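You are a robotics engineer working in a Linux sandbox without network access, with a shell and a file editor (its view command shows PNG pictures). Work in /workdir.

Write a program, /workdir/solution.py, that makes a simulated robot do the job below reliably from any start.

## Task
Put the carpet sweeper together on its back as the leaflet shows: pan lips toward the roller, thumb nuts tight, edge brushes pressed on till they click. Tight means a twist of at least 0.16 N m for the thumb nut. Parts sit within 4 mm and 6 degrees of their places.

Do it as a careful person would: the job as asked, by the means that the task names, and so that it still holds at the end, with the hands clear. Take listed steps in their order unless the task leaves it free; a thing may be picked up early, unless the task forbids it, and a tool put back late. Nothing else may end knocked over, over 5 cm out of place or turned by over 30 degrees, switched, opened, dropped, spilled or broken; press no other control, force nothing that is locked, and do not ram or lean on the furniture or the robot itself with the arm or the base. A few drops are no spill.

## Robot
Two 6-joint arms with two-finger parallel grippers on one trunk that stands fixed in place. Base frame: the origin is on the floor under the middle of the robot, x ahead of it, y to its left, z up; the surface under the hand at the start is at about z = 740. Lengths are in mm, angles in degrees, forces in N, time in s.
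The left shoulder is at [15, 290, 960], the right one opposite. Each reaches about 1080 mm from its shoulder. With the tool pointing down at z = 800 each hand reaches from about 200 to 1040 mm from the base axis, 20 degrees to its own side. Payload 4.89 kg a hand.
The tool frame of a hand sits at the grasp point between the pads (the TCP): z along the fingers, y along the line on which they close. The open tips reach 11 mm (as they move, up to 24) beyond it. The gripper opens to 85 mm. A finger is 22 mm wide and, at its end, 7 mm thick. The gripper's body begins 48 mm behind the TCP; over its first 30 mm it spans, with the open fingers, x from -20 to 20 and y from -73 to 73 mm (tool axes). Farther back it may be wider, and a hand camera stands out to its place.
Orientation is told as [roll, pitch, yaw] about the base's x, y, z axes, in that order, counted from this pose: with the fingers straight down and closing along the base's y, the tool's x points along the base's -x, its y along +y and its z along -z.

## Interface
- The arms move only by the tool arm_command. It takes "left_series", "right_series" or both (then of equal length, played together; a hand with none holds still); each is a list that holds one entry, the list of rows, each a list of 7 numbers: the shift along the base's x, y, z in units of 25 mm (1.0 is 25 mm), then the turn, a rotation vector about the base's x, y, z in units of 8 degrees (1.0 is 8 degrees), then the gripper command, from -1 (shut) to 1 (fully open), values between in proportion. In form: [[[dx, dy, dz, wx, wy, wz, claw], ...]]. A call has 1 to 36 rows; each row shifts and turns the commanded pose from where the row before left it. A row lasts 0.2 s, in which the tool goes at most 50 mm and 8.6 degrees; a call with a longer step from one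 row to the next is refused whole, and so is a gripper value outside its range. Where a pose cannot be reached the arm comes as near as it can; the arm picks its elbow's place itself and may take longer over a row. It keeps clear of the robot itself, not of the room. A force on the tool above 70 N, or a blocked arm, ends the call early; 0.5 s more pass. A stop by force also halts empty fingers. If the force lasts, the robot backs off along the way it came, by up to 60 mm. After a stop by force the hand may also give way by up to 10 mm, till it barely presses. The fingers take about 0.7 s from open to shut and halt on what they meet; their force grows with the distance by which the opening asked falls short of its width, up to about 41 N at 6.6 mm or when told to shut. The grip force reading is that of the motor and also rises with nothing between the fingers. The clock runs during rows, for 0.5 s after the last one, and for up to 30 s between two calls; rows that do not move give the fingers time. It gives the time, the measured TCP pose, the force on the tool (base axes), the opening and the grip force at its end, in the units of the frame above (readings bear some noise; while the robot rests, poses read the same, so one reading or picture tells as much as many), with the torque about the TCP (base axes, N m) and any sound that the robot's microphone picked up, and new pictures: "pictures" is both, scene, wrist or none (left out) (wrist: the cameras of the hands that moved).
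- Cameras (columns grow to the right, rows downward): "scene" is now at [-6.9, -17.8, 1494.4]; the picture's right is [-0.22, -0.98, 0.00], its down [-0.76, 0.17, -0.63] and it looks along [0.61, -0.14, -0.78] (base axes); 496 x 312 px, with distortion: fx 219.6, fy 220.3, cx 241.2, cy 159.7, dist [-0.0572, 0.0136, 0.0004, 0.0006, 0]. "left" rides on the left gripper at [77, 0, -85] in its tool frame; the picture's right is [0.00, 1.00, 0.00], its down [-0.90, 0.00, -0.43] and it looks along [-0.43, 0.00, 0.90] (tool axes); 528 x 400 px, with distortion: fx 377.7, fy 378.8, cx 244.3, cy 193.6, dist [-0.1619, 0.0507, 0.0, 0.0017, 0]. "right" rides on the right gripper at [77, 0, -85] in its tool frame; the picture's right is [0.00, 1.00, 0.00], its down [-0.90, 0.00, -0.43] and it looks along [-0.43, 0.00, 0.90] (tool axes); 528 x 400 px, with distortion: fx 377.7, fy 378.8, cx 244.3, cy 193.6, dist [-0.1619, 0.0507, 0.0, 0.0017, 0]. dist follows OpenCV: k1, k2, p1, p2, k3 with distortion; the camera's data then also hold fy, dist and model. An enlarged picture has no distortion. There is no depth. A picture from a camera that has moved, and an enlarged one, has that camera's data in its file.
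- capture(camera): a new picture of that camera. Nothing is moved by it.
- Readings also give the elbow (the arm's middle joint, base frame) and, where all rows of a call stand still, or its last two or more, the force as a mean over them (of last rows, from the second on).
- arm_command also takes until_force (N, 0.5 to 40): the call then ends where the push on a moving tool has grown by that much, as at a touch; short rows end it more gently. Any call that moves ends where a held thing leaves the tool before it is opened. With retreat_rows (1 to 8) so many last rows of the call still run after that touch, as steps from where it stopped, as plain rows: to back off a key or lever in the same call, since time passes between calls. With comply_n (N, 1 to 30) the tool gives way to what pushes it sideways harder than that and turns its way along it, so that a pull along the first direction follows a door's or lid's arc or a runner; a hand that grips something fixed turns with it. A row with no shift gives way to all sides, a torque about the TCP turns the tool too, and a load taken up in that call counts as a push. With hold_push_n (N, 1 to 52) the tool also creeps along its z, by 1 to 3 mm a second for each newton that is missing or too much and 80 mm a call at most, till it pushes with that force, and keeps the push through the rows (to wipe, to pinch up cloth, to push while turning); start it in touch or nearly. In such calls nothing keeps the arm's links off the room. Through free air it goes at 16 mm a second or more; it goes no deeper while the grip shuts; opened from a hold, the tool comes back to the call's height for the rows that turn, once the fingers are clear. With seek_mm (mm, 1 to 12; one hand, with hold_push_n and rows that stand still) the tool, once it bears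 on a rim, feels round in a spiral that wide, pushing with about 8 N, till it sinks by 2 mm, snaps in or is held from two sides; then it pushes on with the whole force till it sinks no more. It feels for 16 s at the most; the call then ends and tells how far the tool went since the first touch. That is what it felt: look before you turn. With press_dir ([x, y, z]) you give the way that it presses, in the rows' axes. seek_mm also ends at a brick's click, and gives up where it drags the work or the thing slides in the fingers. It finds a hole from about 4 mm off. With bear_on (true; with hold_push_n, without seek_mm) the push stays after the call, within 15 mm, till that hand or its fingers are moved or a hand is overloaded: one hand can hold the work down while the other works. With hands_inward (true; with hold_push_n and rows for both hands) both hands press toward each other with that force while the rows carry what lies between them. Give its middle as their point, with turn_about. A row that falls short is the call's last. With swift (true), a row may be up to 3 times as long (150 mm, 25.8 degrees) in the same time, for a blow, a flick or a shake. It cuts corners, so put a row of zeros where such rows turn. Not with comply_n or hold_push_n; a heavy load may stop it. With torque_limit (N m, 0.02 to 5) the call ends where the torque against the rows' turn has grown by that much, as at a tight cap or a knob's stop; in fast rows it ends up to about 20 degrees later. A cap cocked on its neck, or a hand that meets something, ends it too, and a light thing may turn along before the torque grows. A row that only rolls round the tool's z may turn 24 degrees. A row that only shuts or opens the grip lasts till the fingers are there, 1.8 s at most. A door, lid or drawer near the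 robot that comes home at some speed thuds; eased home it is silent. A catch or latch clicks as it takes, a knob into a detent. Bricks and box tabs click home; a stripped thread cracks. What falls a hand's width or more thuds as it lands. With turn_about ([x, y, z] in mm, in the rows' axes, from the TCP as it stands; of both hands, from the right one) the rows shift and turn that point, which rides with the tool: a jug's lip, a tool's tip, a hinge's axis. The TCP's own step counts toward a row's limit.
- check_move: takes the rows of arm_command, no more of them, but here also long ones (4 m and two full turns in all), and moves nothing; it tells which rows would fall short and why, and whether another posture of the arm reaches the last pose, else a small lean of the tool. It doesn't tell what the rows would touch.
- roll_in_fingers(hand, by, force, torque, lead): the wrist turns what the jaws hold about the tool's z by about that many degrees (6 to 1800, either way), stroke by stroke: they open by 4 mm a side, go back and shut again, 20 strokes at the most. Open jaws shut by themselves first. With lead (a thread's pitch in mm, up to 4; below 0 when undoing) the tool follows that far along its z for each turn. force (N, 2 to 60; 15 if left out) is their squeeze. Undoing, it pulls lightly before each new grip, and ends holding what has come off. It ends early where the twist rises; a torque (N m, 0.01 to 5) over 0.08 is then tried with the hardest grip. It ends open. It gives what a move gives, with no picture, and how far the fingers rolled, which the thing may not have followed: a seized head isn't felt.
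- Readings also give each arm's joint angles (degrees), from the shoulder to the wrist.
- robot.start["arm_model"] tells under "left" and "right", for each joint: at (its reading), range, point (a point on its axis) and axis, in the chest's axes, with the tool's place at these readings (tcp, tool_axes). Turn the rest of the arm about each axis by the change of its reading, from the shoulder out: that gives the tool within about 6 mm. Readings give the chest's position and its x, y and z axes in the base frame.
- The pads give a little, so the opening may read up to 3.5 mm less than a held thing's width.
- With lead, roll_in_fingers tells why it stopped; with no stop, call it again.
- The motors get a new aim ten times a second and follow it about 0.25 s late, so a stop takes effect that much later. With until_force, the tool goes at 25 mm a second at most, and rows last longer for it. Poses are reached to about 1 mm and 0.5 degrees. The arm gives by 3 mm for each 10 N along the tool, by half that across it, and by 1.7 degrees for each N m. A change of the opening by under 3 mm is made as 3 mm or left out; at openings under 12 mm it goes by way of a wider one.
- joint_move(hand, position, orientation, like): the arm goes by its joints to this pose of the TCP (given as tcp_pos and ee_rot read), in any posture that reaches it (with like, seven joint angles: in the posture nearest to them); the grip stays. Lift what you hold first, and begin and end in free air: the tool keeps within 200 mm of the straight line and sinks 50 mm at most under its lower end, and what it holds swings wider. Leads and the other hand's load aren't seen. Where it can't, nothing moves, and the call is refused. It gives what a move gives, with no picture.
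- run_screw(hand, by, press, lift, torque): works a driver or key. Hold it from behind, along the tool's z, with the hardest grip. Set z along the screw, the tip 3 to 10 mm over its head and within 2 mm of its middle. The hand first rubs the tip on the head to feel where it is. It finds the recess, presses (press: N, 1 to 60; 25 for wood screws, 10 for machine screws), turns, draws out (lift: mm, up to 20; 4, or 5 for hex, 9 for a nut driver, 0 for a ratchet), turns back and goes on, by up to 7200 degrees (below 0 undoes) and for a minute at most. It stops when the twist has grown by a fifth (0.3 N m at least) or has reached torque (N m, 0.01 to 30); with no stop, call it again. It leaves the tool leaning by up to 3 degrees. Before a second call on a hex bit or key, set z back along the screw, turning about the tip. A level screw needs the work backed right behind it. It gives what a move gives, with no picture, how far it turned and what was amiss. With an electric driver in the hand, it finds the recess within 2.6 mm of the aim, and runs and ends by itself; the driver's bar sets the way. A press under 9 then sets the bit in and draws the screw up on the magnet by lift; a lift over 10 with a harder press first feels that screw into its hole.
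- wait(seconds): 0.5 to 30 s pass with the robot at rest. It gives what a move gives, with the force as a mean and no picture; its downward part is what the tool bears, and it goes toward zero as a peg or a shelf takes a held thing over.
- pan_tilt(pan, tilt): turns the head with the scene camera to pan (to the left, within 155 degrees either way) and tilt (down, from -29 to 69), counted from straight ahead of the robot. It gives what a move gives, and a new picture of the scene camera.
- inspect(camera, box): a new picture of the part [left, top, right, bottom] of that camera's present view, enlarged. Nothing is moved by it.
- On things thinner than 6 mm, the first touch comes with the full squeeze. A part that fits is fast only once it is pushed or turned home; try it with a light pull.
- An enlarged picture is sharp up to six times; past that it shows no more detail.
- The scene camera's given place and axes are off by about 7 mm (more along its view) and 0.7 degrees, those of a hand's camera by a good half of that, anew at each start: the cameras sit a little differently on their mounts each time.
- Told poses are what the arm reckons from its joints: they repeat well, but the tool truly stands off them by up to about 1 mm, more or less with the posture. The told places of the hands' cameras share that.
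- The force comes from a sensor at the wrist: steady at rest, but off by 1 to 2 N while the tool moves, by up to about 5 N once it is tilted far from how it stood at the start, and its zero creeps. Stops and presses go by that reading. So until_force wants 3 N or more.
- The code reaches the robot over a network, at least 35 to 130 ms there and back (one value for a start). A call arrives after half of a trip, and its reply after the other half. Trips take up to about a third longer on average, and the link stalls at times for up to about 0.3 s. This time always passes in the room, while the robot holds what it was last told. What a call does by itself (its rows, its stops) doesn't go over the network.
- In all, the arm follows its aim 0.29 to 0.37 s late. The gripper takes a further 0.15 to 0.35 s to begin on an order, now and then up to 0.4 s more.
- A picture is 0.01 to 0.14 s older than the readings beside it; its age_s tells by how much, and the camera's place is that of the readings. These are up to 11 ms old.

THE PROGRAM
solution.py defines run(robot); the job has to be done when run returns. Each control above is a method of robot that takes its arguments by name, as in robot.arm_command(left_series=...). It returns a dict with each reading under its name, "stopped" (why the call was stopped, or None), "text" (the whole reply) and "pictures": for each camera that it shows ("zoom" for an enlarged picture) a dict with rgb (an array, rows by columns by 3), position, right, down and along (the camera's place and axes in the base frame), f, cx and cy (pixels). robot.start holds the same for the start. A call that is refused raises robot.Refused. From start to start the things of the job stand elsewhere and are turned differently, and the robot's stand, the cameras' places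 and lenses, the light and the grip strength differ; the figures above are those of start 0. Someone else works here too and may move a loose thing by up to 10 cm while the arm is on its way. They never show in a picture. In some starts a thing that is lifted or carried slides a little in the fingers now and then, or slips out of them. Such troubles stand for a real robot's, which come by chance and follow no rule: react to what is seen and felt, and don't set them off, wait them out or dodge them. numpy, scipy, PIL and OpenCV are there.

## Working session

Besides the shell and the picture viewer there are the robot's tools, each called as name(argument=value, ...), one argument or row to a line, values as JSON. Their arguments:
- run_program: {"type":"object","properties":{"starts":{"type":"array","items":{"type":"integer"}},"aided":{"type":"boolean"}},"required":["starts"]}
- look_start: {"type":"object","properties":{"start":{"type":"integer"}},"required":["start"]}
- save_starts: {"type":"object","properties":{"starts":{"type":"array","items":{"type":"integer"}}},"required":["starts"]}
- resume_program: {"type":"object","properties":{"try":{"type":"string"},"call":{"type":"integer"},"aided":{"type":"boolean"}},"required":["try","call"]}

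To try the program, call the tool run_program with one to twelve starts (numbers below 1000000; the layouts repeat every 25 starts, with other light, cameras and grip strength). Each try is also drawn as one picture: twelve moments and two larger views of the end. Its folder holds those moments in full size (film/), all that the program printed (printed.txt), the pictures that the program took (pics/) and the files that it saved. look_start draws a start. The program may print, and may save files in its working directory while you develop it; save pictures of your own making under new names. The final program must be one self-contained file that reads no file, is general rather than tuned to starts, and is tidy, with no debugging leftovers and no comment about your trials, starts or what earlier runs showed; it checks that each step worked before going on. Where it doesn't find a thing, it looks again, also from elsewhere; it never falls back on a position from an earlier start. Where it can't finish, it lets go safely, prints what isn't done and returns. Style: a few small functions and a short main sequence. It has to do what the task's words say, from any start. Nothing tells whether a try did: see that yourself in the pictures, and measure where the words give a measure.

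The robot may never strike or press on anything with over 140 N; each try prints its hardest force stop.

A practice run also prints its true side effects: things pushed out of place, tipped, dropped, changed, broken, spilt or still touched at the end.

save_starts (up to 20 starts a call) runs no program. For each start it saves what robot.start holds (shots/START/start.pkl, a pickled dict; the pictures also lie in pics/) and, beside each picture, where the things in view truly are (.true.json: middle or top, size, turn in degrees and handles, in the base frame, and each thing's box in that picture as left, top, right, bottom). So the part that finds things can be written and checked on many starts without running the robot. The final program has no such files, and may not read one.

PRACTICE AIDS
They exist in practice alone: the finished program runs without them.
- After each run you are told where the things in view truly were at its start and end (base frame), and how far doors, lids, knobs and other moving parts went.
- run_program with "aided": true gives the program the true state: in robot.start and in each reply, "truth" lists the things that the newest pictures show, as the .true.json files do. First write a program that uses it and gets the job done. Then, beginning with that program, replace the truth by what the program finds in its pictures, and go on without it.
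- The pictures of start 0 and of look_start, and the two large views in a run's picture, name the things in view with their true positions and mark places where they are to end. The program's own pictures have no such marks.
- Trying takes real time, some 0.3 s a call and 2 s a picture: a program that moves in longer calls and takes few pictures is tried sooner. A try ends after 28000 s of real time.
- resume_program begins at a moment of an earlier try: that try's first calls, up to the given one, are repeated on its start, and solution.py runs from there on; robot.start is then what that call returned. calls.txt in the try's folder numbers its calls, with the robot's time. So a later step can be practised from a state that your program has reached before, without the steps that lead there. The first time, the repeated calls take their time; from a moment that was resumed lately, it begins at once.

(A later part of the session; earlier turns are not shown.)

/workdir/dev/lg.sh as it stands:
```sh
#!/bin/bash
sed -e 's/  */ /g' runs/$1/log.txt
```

```bash
cd /workdir; cat dev/src/60* dev/src/70*; cat dev/hook.py
```

```text
# ---------------------------------------------------------------- what lies where

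SURVEY = [("left", pose(0, 290, 230)), ("left", pose(-200, 220, 230)), ("left", pose(-60, 20, 200)),
          ("right", pose(-200, -20, 230)), ("right", pose(-200, -240, 230)), ("right", pose(0, -290, 230))]
FIXTURES = [block(np.linspace(-99, 99, 34), np.linspace(-129, 129, 44), np.linspace(BOARD, 0, 8)),
            block(np.r_[-58:-29:7, 30:59:7], np.r_[-161:-128:8, 129:162:8], (-20, -12)),
            apply(pose(179, pitch=30), block((0,), np.r_[-180:220:8], np.r_[-60:220:8]))]


class Bench:
    """The two hands, and what is known of the things before them."""

    def __init__(self, robot, frame):
        self.hands = {side: Hand(robot, side, frame) for side in SIDES}
        self.hand = None
        self.loose = {posture: [] for postures in POSTURES.values() for posture in postures}
        self.fitted = {kind: [] for kind in LEAFLET}
        self.obstacles = list(FIXTURES)
        self.surveys = 0

    def use(self, side):
        """Hands the work to one arm, and takes the other out of the way."""
        for hand in self.hands.values():
            if hand.side != side:
                hand.park()
        self.hand = self.hands[side]
        return self.hand

    def is_fitted(self, posture, placed):
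        return any(apart(placed, seat) < 18 for kind in LEAFLET if posture in POSTURES[kind] for seat in self.fitted[kind])

    def note(self, posture, placed):
        """Puts a loose part on the list, unless it is known already."""
        if not self.is_fitted(posture, placed) and all(apart(placed, other) > (21 if posture.round else 30) for other in self.loose[posture]):
            self.loose[posture].append(placed)

    def blank(self, views, kinds):
        """Takes the fitted parts of these kinds out of the views."""
        for view, kind in product(views, kinds):
            for seat in self.fitted[kind]:
                view.fill(view.clear, apply(seat, 1.15 * kind.mark if kind.round else kind.box(1)), 0)
        return views

    def survey(self, postures):
        """Looks over the whole board for loose parts, from other places each time."""
        shift = (pose(), pose(50, 70, 10), pose(90, -70, 0), pose(-20, 130, -20), pose(-30, -130, -20))[self.surveys % 5]
        self.surveys += 1
        views = []
        for side, stand in SURVEY[::SIDES[self.hand.side]]:
            self.use(side).visit(shift @ stand)
            views.append(self.hand.look())
        self.blank(views, (ROLLER, WIPER, postures[0]))
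        for posture in postures:
            found = [(amiss + apart(placed, view.camera) / 300, placed) for view in views for amiss, placed in find_parts(posture, [view])]
            earlier, self.loose[posture] = self.loose[posture], []
            for placed in [placed for _, placed in sorted(found, key=first)] + earlier:
                self.note(posture, placed)

    def clutter(self, but=None):
        """A tree of points on everything that a hand has to keep clear of."""
        others = [posture.solid(placed) for posture, some in self.loose.items() for placed in some if but is None or apart(placed, but) > 18]
        return cKDTree(np.vstack(self.obstacles + others))


def look_closely(hand, kind, placed, swing=28):
    """Two enlarged views of a place, from either side of it."""
    length, heading = 2 * kind.size[0], 0 if kind.round else wrap(numbers(placed)[5], 180)
    views = []
    for turn in sorted(np.clip([heading - swing, heading + swing], -120, 120), key=lambda yaw: abs(yaw - numbers(hand.pose())[5])):
        hand.visit(pose(*placed[:2, 3], max(placed[2, 3], BOARD), yaw=turn) @ pose(min(0, 62 - length / 2), 0, max(85, 0.56 * length)))
        views.append(hand.zoom(apply(placed, kind.box(18))))
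    return views


def examine(bench, kind, posture, rough):
    """Looks closely where a part was seen; gives its exact pose in terms of each of its postures, if it is there."""
    views = bench.blank(look_closely(bench.hand, posture, rough), [kind] * kind.round)
    fits = [(misfit - 0.15 * (posture is kind), posture, placed) for posture in POSTURES[kind]
            for misfit, placed in recognise(posture, views, rough) if not bench.is_fitted(kind, placed)]
    if not fits:
        return []
    _, posture, placed = min(fits, key=first)
    if posture is FALLEN_WHEEL:
        return [at_rest(posture, placed) @ pose(pitch=-90) @ pose(yaw=-90), placed]
    if kind is WIPER:
        return [placed, min(placed @ pose(roll=90), placed @ pose(roll=-90), key=tilt)][::1 if posture is kind else -1]
    return [placed]


def at_rest(kind, placed):
    """The pose without the small tilt that is only noise; a round part's x axis is laid along its tilt."""
    if not kind.round:
        return placed if tilt(placed) > 2.5 else pose(*placed[:3, 3], yaw=numbers(placed)[5])
    if abs(wrap(tilt(placed), 180)) < 13:
        return pose(*placed[:3, 3], pitch=180 * (tilt(placed) > 90))
    return pose(*placed[:3, 3], pitch=tilt(placed), yaw=bearing(placed[:3, 2]))


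def in_seat(kind, placed, seat):
    """Whether a part lies in its seat; a nut or a brush may still stand high on its pin."""
    x, y, z, _, _, yaw = numbers(inv(seat) @ placed)
    if kind.round:
        return np.hypot(x, y) < 6 and -4 < z < 8.5 and tilt(placed) < 15
    return norm([x, y, z]) < 3.7 and max(tilt(placed), abs(wrap(yaw, 360 if kind is PAN else 180))) < 5


def seen_at(bench, kind, seat):
    """The pose of the part in or by this seat, after a second look if it is not plainly in it; None if there is none."""
    for swing in (28, 50):
        views = look_closely(bench.hand, kind, seat, swing)
        fits = [fit for fit in refine(kind, views, [seat], kind.freedom) if plausible(kind, views, fit[1])]
        fits = [fit for fit in fits + recognise(kind, views, seat) if apart(fit[1], seat) < 18]
        _, placed = min(fits, key=first, default=(None, None))
        if placed is not None and in_seat(kind, placed, seat):
            break
    return placed


# ---------------------------------------------------------------- choosing a grip

@dataclass
class Plan:
    cost: float
    hand: Hand
    kind: Kind
    part: np.ndarray
    grasp: np.ndarray = None    # the hand's pose in the part's frame
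    seat: np.ndarray = None     # None if the part has to be set down or handed over first


def cheapest(plans):
    return min(plans, key=lambda plan: plan.cost)


def awkwardness(hand, target):
    """A price for a pose of the hand; infinite where the arm's reach, its wrist or its camera rule it out."""
    if tilt(target) > 60 or hand.base()[2] + hand.forearm_end(target)[1] < RIM_OVER_FLOOR + 75:
        return np.inf
    roll, pitch, yaw = numbers(target)[3:]
    if abs(yaw) > 121 or not -25 < pitch < 49:
        return np.inf
    before = target @ pose(z=36)
    slack = min(hand.slack(target), hand.slack(pose(z=TRAVEL_HEIGHT - before[2, 3]) @ before))
    room = min(hand.room(target), hand.room(before))
    if slack < 10 or room < 2:
        return np.inf
    return 0.5 * (max(0, 60 - slack) + max(0, 20 - room) + abs(roll)) + 0.05 * abs(yaw) - 0.01 * slack


def crowding(clutter, target, opening):
    """A price for how near the open fingers and the camera come to other things."""
    gap, tip = opening / 2, -tip_reach(opening)
    finger = np.vstack([block((-11, 0, 11), (gap, gap + 7, gap + 13), tip + np.r_[3:40:9]), block((-16, 16), (gap, gap + 25), (tip + 45,))])
    body = np.vstack([finger, finger * [1, -1, 1], block((-100, -70, -35, 0, 35), (-35, 0, 35), (65, 95)),
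                      block((-40, 40), (-40, 40), (130, 170))])
    room = clutter.query(apply(target, body), distance_upper_bound=20)[0]
    return 6 * max(0, 12 - room.min()) + 5 * np.maximum(0, 5 - room).sum()


def grasps(kind, part):
    """Grips that keep the finger tips off the ground: (price, spin about the part's z, lean, hand pose)."""
    spins = range(0, 360, 30) if kind.round and tilt(part) % 180 == 0 else (0, 180)
    leans = range(-180, 180, 12) if kind.round and tilt(part) else (0, 12, -12, 24, -24)
    tips = block(np.linspace(-11.5, 11.5, 7), np.outer((1, -1), kind.width / 2 + np.array([1, 13])).ravel(), (-tip_reach(kind.width),))
    margin = min(1.5, part[2, 3] - ground(part[:3, 3]) - 1.8)
    for spin, lean, shift in product(spins, leans, kind.shifts):
        point = pose(*kind.grip_point, pitch=lean)
        grasp = pose(yaw=spin) @ (point @ pose(shift) if kind.round else pose(shift) @ point) @ pose(z=tip_reach(kind.width) - 4)
        corners = apply(part @ grasp, tips)
        lift = max(0, np.max(ground(corners) + margin - corners[:, 2]))
        if lift < 7:
            yield 22 * abs(shift) / kind.size[0] + 10 * lift, spin, lean, inv(part) @ pose(z=lift) @ part @ grasp


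def upright(kind, grasp):
    """The hand's pose about the part's middle that stands it up as far as the wrist allows, and the tilt that is left."""
    up = inv(grasp)[:3, :3] @ pose(pitch=kind.stance)[2, :3]
    pitch = -np.degrees(np.arctan2(up[0], up[2]))
    reached = np.clip(pitch, -24, 46)
    return pose(pitch=reached) @ pose(*-inv(grasp)[:3, 3]), abs(pitch - reached)


def plan_for(hands, clutter, kind, part, seat):
    """The cheapest way for one of the hands to bring this part to this seat."""
    part = at_rest(kind, part)
    plans = [Plan(np.inf, max(hands, key=lambda hand: hand.slack(pose(*part[:3, 3]))), kind, part)]
    for (price, spin, lean, grasp), hand in product(grasps(kind, part), hands):
        cost = price + awkwardness(hand, part @ grasp)
        if cost < np.inf:
            cost += crowding(clutter, part @ grasp, kind.width + 12)
            plans.append(Plan(cost + 120 + 0.1 * abs(lean) + 4 * upright(kind, grasp)[1], hand, kind, part, grasp))
            if kind.seats and abs(lean) <= kind.lean:
                for turned in [seat] if kind is PAN else [seat @ pose(yaw=turn - spin) for turn in (0, 180)]:
                    swing = abs(bearing((turned @ grasp)[:, 0]) - bearing((part @ grasp)[:, 0]))
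                    direct = cost + 0.7 * abs(lean) + 0.02 * swing + awkwardness(hand, turned @ grasp)
                    plans.append(Plan(direct, hand, kind, part, grasp, turned))
    return cheapest(plans)


def handiest(bench, kind, seat):
    """Takes the loose part of this kind off the list that is easiest to fetch; any that lies by the seat comes first."""
    options, wanted = [], len(kind.seats) - len(bench.fitted[kind])
    for posture in POSTURES[kind]:
        for index, rough in enumerate(bench.loose[posture]):
            plan = plan_for(bench.hands.values(), bench.clutter(but=rough), posture, rough, seat)
            options.append(((apart(rough, seat) > 35, index >= wanted, plan.cost), plan, index))
    _, plan, index = min(options, key=first)
    del bench.loose[plan.kind][index]
    return plan


def next_plan(bench, kind, seat):
    """Finds a part for the seat and plans its way there; None if it turns out to lie in the seat already."""
    for round_ in range(6):
        if round_:
            bench.survey(POSTURES[kind])
        while any(bench.loose[posture] for posture in POSTURES[kind]):
            rough = handiest(bench, kind, seat)
            bench.use(rough.hand.side)
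            poses = examine(bench, kind, rough.kind, rough.part)
            if not poses:
                continue
            if in_seat(kind, poses[0], seat):
                return None
            clutter = bench.clutter(but=poses[0])
            same, best = (cheapest(plan_for(hands, clutter, posture, part, seat) for posture, part in zip(POSTURES[kind], poses))
                          for hands in ([bench.hand], bench.hands.values()))
            if best.cost < np.inf:
                return same if same.cost < best.cost + 30 else best
    raise Failed(f"no {kind.name} was found that the hands can take")




# ---- dev hooks
import pickle as _pickle, time as _time, traceback as _tb, os as _os, re as _re
np.set_printoptions(precision=1, suppress=True, linewidth=200)
_T0=_time.time(); _LAST={'t':0,'n':0,'bench':None}; _LOG=open('log.txt','w'); OPT=dict(screw=True,kinds=None)
def DUMP(name, obj): _pickle.dump(obj, open(name+'.pkl','wb'))
def _fmt(o):
    if isinstance(o,np.ndarray): return '['+' '.join(f'{v:.1f}'.rstrip('0').rstrip('.').replace('-0','0') if abs(v)<0.05 else f'{v:.1f}'.rstrip('0').rstrip('.') for v in (numbers(o) if o.shape==(4,4) else o.ravel()))+']'
    if isinstance(o,(Kind,)): return o.name
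    if isinstance(o,Hand): return o.side
    if isinstance(o,Plan): return f'Plan({o.cost:.0f},{_fmt(o.hand)},{o.kind.name},part{_fmt(o.part)},grasp{_fmt(o.grasp)},seat{_fmt(o.seat)})'
    if isinstance(o,View): return f'v{o.n}'
    if isinstance(o,Bench): return ''
    if isinstance(o,(list,tuple)): return '('+','.join(_fmt(x) for x in o)+')'
    if isinstance(o,float): return f'{o:.2f}'
    return str(o)
def LOG(*a): print(f"{_LAST['t']:.0f}/{_LAST.get('c',0)}",*[_fmt(x) for x in a],file=_LOG,flush=True)
class Timeout(BaseException): pass
class Spy:
    def __init__(s,r): s.r=r; s.start=r.start; s.Refused=r.Refused
    def __getattr__(s,n):
        f=getattr(s.r,n)
        def g(**k):
            if _LAST['t']>OPT.get('limit',9e9): raise Timeout()
            o=f(**k); _LAST['reply']=o; _LAST['c']=_LAST.get('c',0)+1
            if 't' in o:
                _LAST['t']=o['t']
                extra=[_re.sub(r'stopped in row \d+ \(\w+ hand\): ','',l.split('; the commanded pose')[0]).replace('the force on the tool changed by as much as was asked','touch') for l in o['text'].split('\n') if l and not l.startswith(('left_','right_','chest','head','t:','left joints','right joints','truth','stops so far','hardest press'))]
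                if extra or OPT.get('all') or 'hold_push_n' in k:
                    side=k.get('hand') or ('left' if 'left_series' in k else 'right'); b=_LAST['bench']
                    LOG('      *',side[0],' | '.join(extra)[:400],inv(b.hands[side].frame)@pose(*o[side+'_tcp_pos'],*o[side+'_ee_rot']) if b else '','w',o[side+'_grip_width'],'F',np.array(o[side+'_wrist_force']))
            return o
        return g
_view0=Hand.view
def _view(self,picture):
    v=_view0(self,picture); _LAST['n']+=1; v.n=_LAST['n']; _os.makedirs('views',exist_ok=True)
    DUMP(f'views/{v.n}',dict(picture=picture,frame=self.frame,mount=self.mount,wood=self.wood,measured=self.measured(),width=self.width(),truth=_LAST['reply'].get('truth'),side=self.side)); _LAST['hand']=self; return v
Hand.view=_view
_TN={'wheel':'sweeper wheel','fallen wheel':'sweeper wheel','wiper strip lying flat':'wiper strip'}
def TRUTH(kind,P):
    T=[t for t in (_LAST['reply'].get('truth') or []) if t['name']==_TN.get(kind.name,kind.name)]
    if T and P is not None:
        F=inv(_LAST['hand'].frame); t=min(T,key=lambda t:norm(apply(F,t['centre'])-P[:3,3])); d=P[:3,3]-apply(F,t['centre'])
        return f"err{_fmt(d)} tilt{t['tilt']}" if norm(d)<60 else ''
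    return ''
def _wrap(name,after):
    f=globals()[name]
    def g(*a,**k):
        r=f(*a,**k); after(r,*a,**k); return r
    globals()[name]=g
_FS=[]
def _fs(r,*a):
    _FS.append(r)
    if len(_FS)==5: LOG('  fit_shell',max(_FS,key=first),*[f'{x[0]:.2f}' for x in _FS]); _FS.clear()
_wrap('fit_shell',_fs)
_wrap('refine',lambda r,k,v,g,f: LOG('      refine',k,v,len(g),*[f'{m:.2f}' for m,p in sorted(r,key=first)[:3]]) if g else None)
_wrap('examine',lambda r,b,k,p,rough: LOG('   examine',b.hand,f"v{_LAST['n']}",p,rough[:3,3],'->',r,TRUTH(k,r[0] if r else rough)))
_wrap('seen_at',lambda r,h,k,s: LOG('  seen_at',f"v{_LAST['n']}",r,TRUTH(k,r if r is not None else s)))
_wrap('next_plan',lambda r,*a: LOG(' plan',r))
_wrap('take',lambda r,b,p: LOG('  took',p.kind,'w',p.hand.width()))
_wrap('pose_in_hand',lambda r,h,k,held: LOG('  in_hand',f"v{_LAST['n']}",numbers(r)-numbers(held),'' if k in (WIPER,ROLLER,BRUSH) else TRUTH(k,h.pose()@r)))
_wrap('insert',lambda r,h,k,s,held: LOG('  insert',r,(h.pose()@held)[:3,3]-s[:3,3]))
for _n in ('set_down','screw_on','press_on','hand_over','touch','ease_home'): _wrap(_n,lambda r,*a,_n=_n: LOG('  '+_n,r))
_wrap('fit_part',lambda r,b,k,s: LOG('DONE',k,s[:3,3]))
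_M0=Mishap.__init__
def _M(self,*a):
    _M0(self,*a); h=_LAST['bench'].hand; LOG('  MISHAP',a[0][:60],h,h.pose(),'w',h.width()); _LAST['mishaps']=_LAST.get('mishaps',0)+1
Mishap.__init__=_M
_br=bring
def bring(bench,plan,seat):
    drops=OPT.get('drop',{}).get(plan.kind.name)
    if drops and plan.seat is not None:
        share=drops.pop(0)
        if share is not None:
            hand=bench.use(plan.hand.side); take(bench,plan); hand.move(pose(z=45)@hand.pose(),step=12)
            if plan.kind in (ROLLER, WIPER, WHEEL, COVER): bench.obstacles.append(plan.kind.solid(plan.part))
            a,b=numbers(hand.pose()),numbers(plan.seat@plan.grasp); a[2]=b[2]=TRAVEL_HEIGHT; share=_RNG.uniform(-.4,1)*share
            if share>0: hand.move(pose(*a),pose(*a+(b-a)*min(.8,share/norm((b-a)[:2]))))
            else: hand.move(hand.pose()@pose(pitch=_RNG.uniform(-8,8)))
            hand.grip(hand.width()+15); hand.grip(0); LOG('  DROPPED on purpose',plan.kind,float(share)); raise Mishap('test drop')
    return _br(bench,plan,seat)
_ins=insert
def insert(hand,kind,seat,held):
    off=OPT.get('off',{}).get(kind.name)
    if off:
        d=np.array(off)*_RNG.choice([-1,1],2)*_RNG.uniform(.6,1,2); LOG('  OFFSET on purpose',d); seat=pose(*d)@seat
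    return _ins(hand,kind,seat,held)
_mv=Hand.move
def _move(self,*t,**k):
    r=_mv(self,*t,**k); e=self.pose()[:3,3]-t[-1][:3,3]
    if r and norm(e)>2.5 and 'hold_push_n' not in k: LOG('      AIM off',self,e,'F',self.read('wrist_force'))
    return r
Hand.move=_move
_fp=fit_part
def fit_part(bench,kind,seat):
    try: _fp(bench,kind,seat)
    except Exception as e:
        LOG('FAILED',e if isinstance(e,Failed) else _tb.format_exc())
        if not OPT.get('go_on'): raise
        print('FAILED',kind.name)
_B0=Bench.__init__
class _Keep(list):
    def clear(s): pass
def _B(self,*a): _B0(self,*a); _LAST['bench']=self
Bench.__init__=_B
_S0=Bench.survey
def _S(self,kinds):
    _S0(self,kinds)
    for k in kinds:
        if k in LEAFLET and not k.seats: self.loose[k]=_Keep(self.loose[k])
    for k in kinds: LOG('  survey',f"v{_LAST['n']}",k,*[f'{_fmt(np.round(p[:3,3]))}t{tilt(p):.0f}' for p in self.loose[k]])
Bench.survey=_S
_run=run
def run(robot):
    global screw_on, _RNG
    _RNG=np.random.default_rng(int(_time.time()*1000))
    OPT.update(OPT.get('by_start',{}).get(round(robot.start['left_tcp_pos'][0],1),{}))
    if OPT['screw'] is not True:
        _so=screw_on
        def screw_on(b,nut,seat):
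            if OPT['screw']=='flipped' and _re.search('tilt1[0-9][0-9]',TRUTH(NUT,nut)) and not _LAST.get('flipped'): _LAST['flipped']=1; LOG('FLIPPED NUT'); _so(b,nut,seat)
    for k in LEAFLET:
        if OPT['kinds'] and k.name.split()[-1] not in OPT['kinds']: k.seats=[]
        k.seats=k.seats[:OPT.get('count',{}).get(k.name,9)]
    try: _run(Spy(robot))
    except Timeout: LOG('TIMEOUT'); print('TIMEOUT')
    except Exception as e: LOG(_tb.format_exc()); print('EXC',repr(e)[:200])
    b=_LAST['bench']; print('fitted',sum(map(len,b.fitted.values())) if b else 0,'mishaps',_LAST.get('mishaps',0),'real',round(_time.time()-_T0))

_fr=fit_part
def fit_part(bench,kind,seat):
    if kind.name in OPT.get('drops',{}): OPT['drop']={kind.name:[100]*OPT['drops'][kind.name]}
    _LAST['deadline']=_LAST['t']+OPT.get('per_part',9e9)
    try: _fr(bench,kind,seat)
    except Skip:
        LOG('FAILED gave up',kind); print('GAVE UP',kind.name); _LAST['deadline']=9e9
        for h in bench.hands.values(): come_free(h)
class Skip(BaseException): pass
_ha=handiest
def handiest(*a):
    if _LAST['t']>_LAST['deadline']: raise Skip()
    return _ha(*a)
```

```bash
cd /workdir; dev/lg.sh 019_start16 | grep -v refine | cut -c1-210 | head -120
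```

```text
22/13 fit_shell (0.73,[-18.9 -8.5 0.4 0 0 -0.6],[4.4 -3.4 -2.5 0 0 0]) 0.73 0.73 0.73 0.73 0.61
56/28 fit_shell (0.59,[-18.1 -9 -0.3 0 0 -0.5],[-2.6 0.3 -0.2 0.2 -0.2 0.1]) 0.51 0.58 0.59 0.58 0.44
85/43 survey v20 dust pan [-16 -300 -27]t2 [135 -332 -33]t14 [-124 -458 -34]t15
85/43 survey v20 brush roller [-104 -296 -16]t2
85/43 survey v20 wiper strip [-187 -301 -30]t1
85/43 survey v20 wheel [-11 360 -18]t4 [-11 260 -16]t5 [73 260 -15]t0 [73 360 -16]t1
85/43 survey v20 axle cover [-180 311 -39]t2 [-98 311 -40]t3
85/43 survey v20 thumb nut [-149 100 -33]t33 [-191 166 -33]t25 [-77 187 -33]t34 [-242 102 -48]t2 [-95 -257 -33]t32
85/43 survey v20 edge brush [-245 -273 -37]t78 [-211 -38 -30]t173 [-127 -78 -31]t169 [-189 -108 -31]t1
97/48 examine left v22 axle cover [-180.3 311.1 -38.9] -> ([-182.1 310.4 -31.8 0.4 -0.2 90]) err[0.3 -0.3 0.9] tilt0
97/48 plan Plan(-1,left,axle cover,part[-182.1 310.4 -31.8 0 0 90],grasp[-42 0 17 0 0 0],seat[0 -103 1.5 0 0 0])
110/51 took axle cover w 44.90
116/55 DROPPED on purpose axle cover 41.08
116/55 MISHAP test drop left [-167.4 228.1 90 0.2 0.2 80.9] w 0.00
141/70 survey v28 axle cover [-98 311 -40]t3
150/75 examine left v30 axle cover [-98.2 311.1 -39.7] -> ([-101.5 310 -32.3 -1.8 -0.2 89.9]) err[0.1 -0.2 0.4] tilt0
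150/75 plan Plan(15,left,axle cover,part[-101.5 310 -32.3 0 0 89.9],grasp[42 0 17 0 0 180],seat[0 -103 1.5 0 0 -180])
157/77 * l touch [-101 352.2 -11.9 0 -0.1 -90.3] w 57.10 F [0.3 0.1 2.3]
158/78 * l touch [-101.5 352.3 -12.1 -0.1 -0.1 -90] w 57.10 F [0.6 -0.1 1.2]
158/78 MISHAP something is in the fingers' way left [-101.5 352.3 -12.1 -0.1 -0.1 -90] w 57.10
181/92 survey v36 axle cover
200/105 survey v42 axle cover [-100 309 -30]t23
206/109 examine left v44 axle cover [-100.4 309.1 -29.7] -> ([-101.2 310 -30.9 10.2 0.7 90]) err[0.4 -0.2 1.9] tilt0
206/109 plan Plan(59,left,axle cover,part[-101.2 310 -30.9 10.2 0.7 90],grasp[-78 0 17 0 0 0],seat[0 -103 1.5 0 0 0])
214/113 MISHAP the axle cover is not between the fingers left [-94.4 232.2 -7.7 9.4 0.6 89.8] w 14.40
216/115 * l touch [-94.4 232.1 -7.7 9.3 0.4 89.8] w 14.40 F [1.5 -1.1 1.5]
240/130 survey v50 axle cover [-121 264 -15]t20
249/135 examine left v52 axle cover [-120.8 264.1 -14.6] -> () err[-7.4 2.5 15.2] tilt180
270/148 survey v58 axle cover [-107 256 -42]t15
280/153 examine left v60 axle cover [-107.1 255.8 -42.1] -> () err[6.3 -5.8 -12.4] tilt180
301/166 survey v66 axle cover [-112 265 -29]t5
311/171 examine left v68 axle cover [-112 265 -29.5] -> () err[1.4 3.4 0.3] tilt180
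333/184 survey v74 axle cover
352/197 survey v80 axle cover [-103 308 -27]t8 [-115 260 -9]t16
358/201 examine left v82 axle cover [-115.5 260.3 -9.2] -> () err[-2.1 -1.3 20.6] tilt180
362/205 examine left v84 axle cover [-102.5 308.4 -27.4] -> () err[9.3 -2 5.4] tilt0
382/218 survey v90 axle cover [-111 261 5]t20
392/223 examine left v92 axle cover [-111 261.5 4.9] -> () err[2.4 -0.1 34.7] tilt180
392/223 FAILED no axle cover was found that the hands can take
413/236 survey v98 axle cover [-107 257 -43]t14
423/241 examine left v100 axle cover [-106.7 256.6 -42.8] -> () err[6.7 -5 -13] tilt180
444/254 survey v106 axle cover [-112 265 -28]t5
454/259 examine left v108 axle cover [-111.9 264.5 -28.4] -> ([-113.1 261.8 -28.5 -0.2 -0.3 89.6]) err[0.3 0.2 1.3] tilt180
454/259 plan Plan(66,left,axle cover,part[-113.1 261.8 -28.5 0 0 89.6],grasp[-42 0 17 0 0 0],seat[0 103 1.5 0 0 0])
467/262 took axle cover w 44.90
473/266 DROPPED on purpose axle cover 4.14
473/266 MISHAP test drop left [-110.9 212.9 90.6 0.1 0 86.7] w 0.00
497/281 survey v114 axle cover
516/294 survey v120 axle cover [-103 310 -26]t8 [-114 252 -4]t18
522/298 examine left v122 axle cover [-114.3 251.8 -3.7] -> () err[-4.3 -1.9 26] tilt180
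526/302 examine left v124 axle cover [-103 309.6 -26.4] -> () err[7.6 -1.6 6.4] tilt0
546/315 survey v130 axle cover [-135 249 13]t12
555/320 examine left v132 axle cover [-135.2 248.6 12.9] -> () err[-25.2 -5.1 42.6] tilt180
576/333 survey v138 axle cover [-105 254 -44]t10
586/338 examine left v140 axle cover [-104.7 254.2 -44.4] -> () err[5.3 0.5 -14.7] tilt180
608/351 survey v146 axle cover [-111 258 -29]t10
618/356 examine left v148 axle cover [-110.8 258.1 -29] -> () err[-0.8 4.4 0.8] tilt180
640/369 survey v154 axle cover
640/369 FAILED no axle cover was found that the hands can take
651/374 examine left v156 thumb nut [-241.6 102.2 -47.6] -> ([-246.4 102.9 -47 -0.1 -2.6 -6]) err[0.5 0.2 -0.2] tilt0
651/374 plan Plan(-6,left,thumb nut,part[-246.4 102.9 -47 0 0 0],grasp[0 0 20.7 0 0 0],seat[84 -103 9 0 0 0])
659/376 * l touch [-246.1 102.9 -20.4 0 -0.2 0.1] w 34.30 F [0.5 -1.4 1.8]
660/377 * l touch [-246.1 102.9 -20.4 -0.1 -0.2 0.1] w 34.30 F [0.8 -1 1]
660/377 MISHAP something is in the fingers' way left [-246.1 102.9 -20.4 -0.1 -0.2 0.1] w 34.30
682/391 survey v162 thumb nut [-159 101 -34]t34 [-247 102 -43]t29 [-201 163 -33]t32 [-77 187 -33]t34 [-95 -257 -33]t32
693/396 examine left v164 thumb nut [-201.3 163.1 -32.7] -> ([-200.3 164 -36.9 0.5 -0.2 93.2]) err[0.3 -0.2 0.9] tilt0
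693/396 plan Plan(-6,left,thumb nut,part[-200.3 164 -36.9 0 0 0],grasp[0 0 20.7 0 0 0],seat[84 -103 9 0 0 0])
702/399 took thumb nut w 22.10
706/402 * l heard: thud [-128.3 95.5 89.6 -0.1 0 -0.2] w 36.70 F [-0.7 -1 0.5]
708/403 DROPPED on purpose thumb nut 99.02
708/403 MISHAP test drop left [-128.3 95.5 89.6 -0.1 0 -0.2] w 0.00
730/418 survey v170 thumb nut [-246 103 -42]t30 [-160 101 -33]t33 [-127 96 -38]t2 [-77 187 -33]t34 [-95 -257 -33]t32
742/423 examine left v172 thumb nut [-160.2 100.6 -32.8] -> ([-128.2 95.6 -37.2 0.4 -0.9 31.8]) err[0.5 -0.4 0.6] tilt0
742/423 plan Plan(-5,left,thumb nut,part[-128.2 95.6 -37.2 0 0 0],grasp[0 0 20.7 0 0 0],seat[84 -103 9 0 0 0])
751/426 took thumb nut w 22.80
756/429 in_hand v173 [0.3 0 -0.1 0 0.5 0] err[0.3 0.1 0.4] tilt0
758/431 * l touch [84.1 -97.8 40.1 -0.1 -0.4 0.1] w 22.80 F [-0.2 -0.7 1.8]
759/432 * l touch [84 -97.8 40.1 0 -0.4 0.1] w 22.80 F [0 -0.8 2.1]
761/434 * l touch [84 -103.1 39.9 0 -0.4 0.1] w 22.80 F [-1.2 -0.5 1.6]
762/435 * l touch [83.7 -103 39.9 0 -0.4 0.1] w 22.80 F [-0.5 -0.6 1.4]
765/437 * l touch [84.7 -103.1 39.8 0 -0.4 -0.4] w 22.80 F [-0.2 -1 1]
766/438 * l touch [84.6 -103 39.9 0 -0.7 -0.2] w 22.80 F [-0.5 -0.4 1.4]
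768/440 * l touch [83.9 -101.8 40 0 -0.7 0.3] w 22.80 F [0.2 -0.3 1.5]
769/441 * l touch [84 -101.9 39.9 0 -0.4 0.3] w 22.80 F [0 -0.7 1.3]
771/443 * l touch [83 -102 39.6 0 -0.4 -0.2] w 22.80 F [0.4 -0.3 1.2]
772/444 * l touch [83 -102 39.6 0 -0.4 -0.2] w 22.80 F [0.9 -0.3 1.3]
774/446 * l touch [82 -103.1 39.6 0 -0.4 0.3] w 22.80 F [-0.2 -0.1 1.7]
776/447 * l touch [82 -103.1 39.6 0 -0.4 0.2] w 22.80 F [-0.2 -0.6 2.1]
778/449 * l touch [82.9 -104.2 39.6 0 -0.4 -0.3] w 22.80 F [-0.9 -0.4 1.6]
779/450 * l touch [82.9 -104.2 39.6 0 -0.4 -0.3] w 22.80 F [-0.9 -0.6 1.6]
781/452 * l touch [84.3 -104 39.3 0 -0.4 0.2] w 22.80 F [0.1 -0.4 1.3]
782/453 * l touch [84.3 -104 39.3 0 -0.4 0.2] w 22.80 F [0.4 -0.8 1.1]
784/455 * l touch [86 -103 39.2 0 -0.7 -0.2] w 22.80 F [-0.2 -0.5 1]
785/456 * l touch [86.1 -103 39.1 0 -0.7 -0.2] w 22.80 F [0.1 -0.8 1.1]
788/458 * l touch [85.4 -102 38.9 0 -0.2 0.3] w 22.80 F [0.8 -1.1 1.4]
789/459 * l touch [85.3 -102 38.9 0 -0.2 0.3] w 22.80 F [0.8 -0.8 1.1]
791/461 * l touch [85.2 -100.8 39 0 -0.7 -0.2] w 22.80 F [0.3 -1.2 1.8]
792/462 * l touch [85.1 -100.8 39 0 -0.7 -0.2] w 22.80 F [-0.1 -1 2.1]
794/464 * l touch [83.4 -100.9 39.1 0 -0.2 0.3] w 22.80 F [0.6 -0.8 1.1]
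795/465 * l touch [83.4 -100.9 39.2 0 -0.3 0.3] w 22.80 F [0.2 -0.3 1.5]
798/467 * l touch [82.4 -100.8 39.1 -0.1 -0.8 -0.3] w 22.80 F [0.4 -0.2 0.8]
799/468 * l touch [82.6 -100.7 39.1 -0.1 -0.5 -0.3] w 22.80 F [0.2 -0.2 1.2]
801/470 * l touch [81.6 -101.9 39.2 0.4 -0.6 0.2] w 22.80 F [-0.4 -0.4 0.9]
802/471 * l touch [81.5 -101.7 39.3 -0.1 -0.1 0.2] w 22.80 F [0 -0.8 1]
804/473 * l touch [80.7 -102.6 39.6 -0.1 -0.6 -0.3] w 22.80 F [0.4 -0.6 2]
806/474 * l touch [80.9 -102.7 39.5 0 -0.6 -0.1] w 22.80 F [-0.4 -0.7 1.8]
808/476 * l touch [81.7 -103.9 39.2 -0.1 -0.6 -0.1] w 22.80 F [0.6 -1.2 1.1]
809/477 * l touch [81.6 -103.9 39.2 -0.1 -0.4 0.4] w 22.80 F [0.6 -1.2 1.1]
811/479 * l touch [82.8 -105 39 -0.1 -0.4 -0.1] w 22.80 F [0.1 -0.7 0.9]
812/480 * l touch [82.7 -105.2 39 0.5 -0.4 -0.1] w 22.80 F [0.2 -0.6 1.6]
814/482 * l touch [83.4 -105.1 39.1 -0.1 -0.4 -0.1] w 22.80 F [0.2 -0.2 1.5]
816/483 * l touch [83.2 -105.2 39.1 -0.1 -0.4 -0.1] w 22.80 F [0 -0.2 1.3]
818/485 * l touch [84.9 -105.1 38.5 -0.1 -0.4 0.4] w 22.80 F [-0.1 -0.1 1.5]
819/486 * l touch [84.9 -105.1 38.5 -0.1 -0.4 0.3] w 22.80 F [0.5 -0.4 1.1]
821/488 * l touch [86.1 -104.4 38.3 0.3 -0.8 -0.2] w 22.80 F [-0.3 -0.5 1.4]
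822/489 * l touch [85.9 -104.3 38.4 0.3 -0.8 -0.2] w 22.80 F [0.2 -0.9 1.6]
825/491 * l touch [87.2 -103.2 38 -0.2 -0.3 0.1] w 22.80 F [0.1 -0.8 1.3]
826/492 * l touch [87.1 -103.2 38 -0.2 -0.3 0.1] w 22.80 F [-0.3 -0.5 1.9]
826/492 insert True [3.5 -0.2 8.1]
839/502 seen_at v177 None 
```

```bash
cd /workdir; cat dev/src/20* dev/src/40*; cat dev/vw.py
```

```text
# ---------------------------------------------------------------- pictures

WOOD = np.array([148.0, 122.0, 90.0])


def finger_bodies(opening):
    """Corners of the pads and links of both fingers, in the hand's frame."""
    gap, tip = opening / 2, -tip_reach(opening)
    pad = block((-11.5, 11.5), (gap - 0.3, gap + 8), (tip - 0.3, tip + 38))
    back = block((-9, 9), (gap, gap + 13.5), (tip + 5, tip + 38))
    link = np.vstack([block((-15, 15), (gap, gap + 16), (tip + 37,)), block((-20, 20), (2, 25), (50,))])
    knuckle = block((-9, 9), (gap + 5, gap + 34), (tip + 42, 50))
    return [body * [1, side, 1] for body in (pad, back, link, knuckle) for side in (1, -1)]


class View:
    """A picture with its camera's pose and lens."""

    def __init__(self, picture, frame, mount=np.eye(4), wood=WOOD):
        self.rgb = np.asarray(picture["rgb"])
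        self.told = np.eye(4)
        self.told[:3] = np.c_[picture["right"], picture["down"], picture["along"], picture["position"]]
        self.camera = inv(frame) @ self.told @ mount
        self.focal = np.array([picture["f"], picture.get("fy", picture["f"])])
        self.centre = np.array([picture["cx"], picture["cy"]])
        self.lens = np.array(picture.get("dist", np.zeros(5)), float)
        self.size = np.array(self.rgb.shape[1::-1])
        self.clear = np.ones(self.rgb.shape[:2], np.uint8)
        self.smooth = cv2.GaussianBlur(self.rgb.astype(np.float32), (0, 0), 0.8)
        self.slopes = np.dstack(np.gradient(cv2.GaussianBlur(np.sqrt(self.smooth), (0, 0), 2), axis=(1, 0)))
        red, green, blue = np.moveaxis(np.log((self.smooth + 3) / wood), -1, 0)
        self.redness, self.blueness, self.lightness = red - green, blue - green, green

    def pixels(self, seen):
        """Where points given in the camera's frame lie in the picture."""
        x, y = (np.clip(seen[..., i] / np.maximum(seen[..., 2], 1), -9, 9) for i in (0, 1))
        k1, k2, p1, p2, _ = self.lens
        r2 = x * x + y * y
        scale = 1 + k1 * r2 + k2 * r2 * r2
        bent = [x * scale + 2 * p1 * x * y + p2 * (r2 + 2 * x * x), y * scale + p1 * (r2 + 2 * y * y) + 2 * p2 * x * y]
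        return np.stack(bent, -1) * self.focal + self.centre

    def project(self, points):
        return self.pixels(apply(inv(self.camera), points))

    def on_level(self, pixels, height):
        """The points at that height which show at these pixels."""
        flat = (np.reshape(pixels, (-1, 1, 2)) - self.centre) / self.focal
        rays = np.c_[cv2.undistortPoints(flat, np.eye(3), self.lens)[:, 0], np.ones(len(flat))] @ self.camera[:3, :3].T
        return self.camera[:3, 3] + rays * (height - self.camera[2, 3]) / np.minimum(rays[:, 2:], -0.05)

    def fill(self, image, corners, value):
        cv2.fillConvexPoly(image, cv2.convexHull(np.round(self.project(corners) * 8).astype(np.int32)), value, shift=3)

    def index(self, pixels):
        column, row = np.moveaxis(np.clip(np.round(pixels), 0, self.size - 1).astype(int), -1, 0)
        return row, column

    def shows(self, pixels, margin=3):
        """Which of these pixels are inside the picture and not behind a finger."""
        inside = np.all((pixels >= margin) & (pixels < self.size - margin - 1), -1)
        return inside & (self.clear[self.index(pixels)] > 0)


def sample(image, pixels):
    layers = np.atleast_3d(image)
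    where = [pixels[..., 1], pixels[..., 0]]
    return np.stack([map_coordinates(layers[..., i], where, order=1, mode="nearest") for i in range(layers.shape[2])], -1)


def red(view):
    return (view.redness > 0.45) & (view.blueness > -0.3)


def yellow(view):
    return (view.blueness < -0.33) & (abs(view.redness - 0.2) < 0.45)


def orange(view):
    return yellow(view) & (view.redness > 0.2)


def brass(view):
    """Yellow, or so bright with glare that its colour is lost."""
    return yellow(view) | (view.smooth[..., 1] > 215) & (view.lightness > 0.35) & (view.blueness < 0.2)


def green(view):
    return (view.redness < -0.27) & (view.blueness < 0.1)


def blue(view):
    return (view.redness < -0.33) & (view.blueness > 0.4)


def neutral(view):
    return (abs(view.redness + 0.2) < 0.2) & (abs(view.blueness - 0.4) < 0.23)


def black(view):
    """In grades, since gloss breaks up the darkest patches and shadows join on to the lighter ones."""
    return np.digitize(-view.lightness, (0.5, 0.85, 1.2)) * neutral(view)


def pale(view):
    return neutral(view) & (view.lightness > -0.45) & (view.blueness > 0.25)


def cream(view):
    return (abs(view.redness + 0.2) < 0.12) & (abs(view.blueness - 0.3) < 0.2) & (view.lightness > -0.45)


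def edge_scores(view, outline, poses):
    """How well an outline lies on the picture's edges in each of these poses."""
    points, directions = outline
    placed = inv(view.camera) @ poses
    at, ahead = (view.pixels(np.einsum("nij,mj->nmi", placed[:, :3, :3], some) + placed[:, None, :3, 3])
                 for some in (points, points + directions))
    along, shown = unit(ahead - at), view.shows(at)
    slope = view.slopes[view.index(at)]
    across = norm(slope[..., :3] * along[..., 1:] - slope[..., 3:] * along[..., :1], axis=-1)
    return (np.minimum(across, 0.2) * shown).sum(1) / np.maximum(shown.sum(1), 0.3 * len(points))


def find_edges(view, image, seen, ahead, reach):
    """For model points in the camera's frame: the strongest edge across each, its normal, and which were found."""
    at = view.pixels(seen)
    along = unit(view.pixels(ahead) - at)
    normal = along[:, ::-1] * [-1, 1]
    steps = np.linspace(-reach - 1, reach + 1, int(4 * reach) + 5)
    line = at[:, None] + normal[:, None] * steps[:, None]
    profile = sum(sample(image, line + along[:, None] * shift) for shift in (-1.5, 0, 1.5)) / 3
    slope = norm(np.gradient(profile, steps, axis=1), axis=2)
    best = np.argmax(slope * np.exp(-0.5 * (steps / reach) ** 2), 1).clip(1, len(steps) - 2)
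    before, peak, after = (slope[np.arange(len(at)), best + i] for i in (-1, 0, 1))
    offset = steps[best] + (steps[1] - steps[0]) * 0.5 * (before - after) / np.minimum(before + after - 2 * peak, -1e-6)
    found = (peak >= before) & (peak >= after) & (peak > 0.16)
    edge = at + normal * np.where(found, offset, 0)[:, None]
    return edge, normal, found & view.shows(edge), view.shows(at)


def fit_edges(views, to_cameras, outline, guess, spread, reaches):
    """Moves a model till its outline lies on the pictures' edges; gives its numbers and the share that fits.

    to_cameras(numbers) gives the model's pose in each camera, outline(view, that pose) its points and directions.
    """
    spread = np.asarray(spread, float)
    best = np.asarray(guess, float)
    images = [np.sqrt(view.smooth) for view in views]
    for reach in reaches:
        matches, shown = [], 0
        for view, image, placed in zip(views, images, to_cameras(best)):
            points, directions = outline(view, placed)
            edge, normal, found, visible = find_edges(
                view, image, apply(placed, points), apply(placed, points + 0.2 * directions), reach)
            matches.append((points[found], edge[found], normal[found]))
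            shown += visible.sum()

        def gaps(trial):
            return np.concatenate([((view.pixels(apply(placed, points)) - edge) * normal).sum(1)
                                   for view, placed, (points, edge, normal) in zip(views, to_cameras(trial), matches)])

        def cost(trial, scale=reach / 4):
            gap = gaps(trial) / scale
            return np.r_[np.sign(gap) * np.sqrt(np.log1p(gap ** 2)), trial / spread]

        best = least_squares(cost, best, x_scale=spread, max_nfev=8).x
    return best, np.sum(abs(gaps(best)) < reaches[-1] / 2) / max(shown, 20)


# ---------------------------------------------------------------- the shell

RIM = dots(mirrored([
    [(93, 68, 0), (93, 125, 0)], [(0, 127.75, 0), (90, 127.75, 0)], [(76.3, 87, 0), (76.3, 120, 0)],
    [(90.4, 35, 0), (90.4, 76, 0)],
    *([(x0, y, 0), (x1, y, 0)] for y in (80.3, 83.7, 122.35) for x0, x1 in ((7, 30), (44, 74)))]) - [0, 0, 0.5], 4.0)


def rough_shell(view):
    """Pose of the shell in the view's frame, by matching its red shape from above, and how well that fits."""
    cell, low, high = 4.0, np.array([250, -600]), np.array([1100, 600])
    grid = np.stack(np.meshgrid(*(np.arange(a, b, cell) for a, b in zip(low, high)), indexing="ij"), -1)
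    pixels = view.project(np.dstack([grid, np.full(grid.shape[:2], RIM_OVER_FLOOR - 8)]))
    redness = ((red(view)[view.index(pixels)] - 0.4) * view.shows(pixels)).astype(np.float32)
    around = np.stack(np.meshgrid(*[np.arange(-50, 51) * cell] * 2, [0], indexing="ij"), -1)[:, :, 0]
    found = []
    for yaw in range(-45, 46, 2):
        x, y, _ = abs(np.moveaxis(apply(pose(yaw=-yaw), around), -1, 0))
        inside = (x < 93) & (y < 128) | (abs(x - 44) < 14) & (y < 161)
        border = (x < 125) & (y < 165) & ~inside
        score = cv2.filter2D(redness, -1, np.float32(inside / inside.sum() - border / border.sum()),
                             borderType=cv2.BORDER_CONSTANT)
        found.append((score.max(), yaw, grid.reshape(-1, 2)[score.argmax()]))
    score, yaw, middle = max(found, key=lambda match: match[0])
    return pose(*middle, RIM_OVER_FLOOR, yaw=yaw), score


def find_shell(robot):
    """The shell's rough pose in the base frame, from the head's camera; None if it is nowhere to be seen."""
    picture = robot.start["pictures"]["scene"]
    for pan, tilt in ((0, 50), (25, 50), (-25, 50), (0, 35), (None, None)):
        frame, score = rough_shell(View(picture, np.eye(4)))
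        if score > 0.5:
            return frame
        if pan is not None:
            picture = robot.pan_tilt(pan=pan, tilt=tilt)["pictures"]["scene"]
    return None


def fit_shell(views, depth):
    """The share of the rim that fits, the shell's pose and how the camera sits on its hand.

    Both poses are changes to what the views were made with. The search starts with the camera moved
    by that depth along its view.
    """
    spread = np.array([15, 15, 0.7, 3, 4, 4, 7, 0.4, 0.4, 0.4])

    def to_cameras(trial):
        return [inv(view.camera @ pose(*trial[4:])) @ pose(*trial[:3], yaw=trial[3]) for view in views]

    shifts = np.array([pose(x, y, yaw=yaw) for x, y, yaw in product(range(-39, 40, 3), range(-39, 40, 3), (-2, 0, 2))])
    sparse, corners, seen = [part[::3] for part in RIM], block((-93, 93), (-128, 128), (0,)), []
    for view in views:
        poses = pose(*-depth * view.camera[:3, 2]) @ shifts
        seen.append(apply(inv(view.camera) @ poses[edge_scores(view, sparse, poses).argmax()], corners))

    def cost(trial):
        gaps = [apply(placed, corners) - found for placed, found in zip(to_cameras(trial), seen)]
        return np.r_[np.ravel(gaps) / 3, trial / spread]

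    guess = least_squares(cost, np.zeros(10), loss="cauchy").x
    best, share = fit_edges(views, to_cameras, lambda view, placed: RIM, guess, spread, (10, 8, 6, 6, 4, 4, 3, 2, 2))
    return share, pose(*best[:3], yaw=best[3]), pose(*best[4:])


def calibrate(hand):
    """Looks at the shell with the hand turned, lowered and leaning, to place both it and the camera."""
    side = SIDES[hand.side]
    stands = [pose(-75, 25 * side, 200), pose(-25, 45 * side, 160, yaw=90 * side), pose(-25, 45 * side, 160, yaw=-90 * side),
              pose(-40, 45 * side, 85), pose(-110, 30 * side, 110, pitch=-28), pose(-45, 45 * side, 170, pitch=14)]
    for _ in range(3):
        views = []
        for stand in stands:
            hand.visit(stand)
            views.append(hand.zoom(block((-100, 100), (-135, 135), (0,))))
        share, shift, mount = max((fit_shell(views, depth) for depth in (-16, -8, 0, 8, 16)), key=first)
        if share > 0.48:
            hand.frame, hand.mount = hand.frame @ shift, mount
            return
        stands = [pose(-10, 15 * side, 25) @ stand for stand in stands]
    raise Failed("the shell's rim could not be made out")


def balance_colours(hand):
    """Takes the board's wood as the measure for this camera's colours."""
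    hand.visit(pose(-200, 100 * SIDES[hand.side], 230))
    view = hand.look()
    pixels = view.project(block(np.arange(-225, -100, 8), np.arange(-390, 390, 8), (BOARD,)))
    hand.wood = np.median(view.smooth[view.index(pixels[view.shows(pixels)])], 0) + 3


def ground(points):
    """Height of the table, the board or the shell under these points."""
    x, y = points[..., 0], points[..., 1]
    return np.select([(abs(x) < 94) & (abs(y) < 129), (abs(x + 56) < 172.5) & (abs(y) < 420)], [0, BOARD], TABLE)


import sys,pickle,numpy as np,cv2
sys.path.insert(0,'/workdir/dev')
from sol import *
from PIL import Image
np.set_printoptions(precision=1,suppress=True,linewidth=200)
def raw(run,n): return pickle.load(open(f'/workdir/runs/{run}/views/{n}.pkl','rb'))
def vw(run,n):
    d=raw(run,n); v=View(d['picture'],d['frame'],d['mount'],d['wood']); v.hand=inv(d['frame'])@pose(*d['measured']); v.d=d; v.n=n
    for b in finger_bodies(d['width']): v.fill(v.clear,apply(v.hand,b),0)
    return v
def mont(ims,cols=3,scale=1,out='/workdir/dev/v.png'):
    ims=[cv2.resize(np.ascontiguousarray(i),(int(528*scale),int(400*scale)),interpolation=cv2.INTER_AREA if scale<1 else cv2.INTER_CUBIC) for i in ims]
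    while len(ims)%cols: ims.append(np.zeros_like(ims[0]))
    Image.fromarray(np.vstack([np.hstack(ims[i:i+cols]) for i in range(0,len(ims),cols)])).save(out)
def tag(v,text=None):
    im=v.rgb.copy(); cv2.putText(im,str(text or v.n),(5,22),0,0.7,(255,255,0),2); return im
def over(im,v,kind,P,col=(255,0,255)):
    if kind.bodies: pts=outline_of(kind)(v,inv(v.camera)@P)[0]
    else: pts=kind.mark
    for p in v.project(apply(P,pts)): cv2.circle(im,(int(round(p[0])),int(round(p[1]))),1,col,-1)
    return im
if __name__=='__main__':
    run=sys.argv[1]; ns=[int(a) for a in sys.argv[2:]]
    mont([tag(vw(run,n)) for n in ns],cols=min(3,len(ns)),scale=1 if len(ns)<=6 else 0.8)
```

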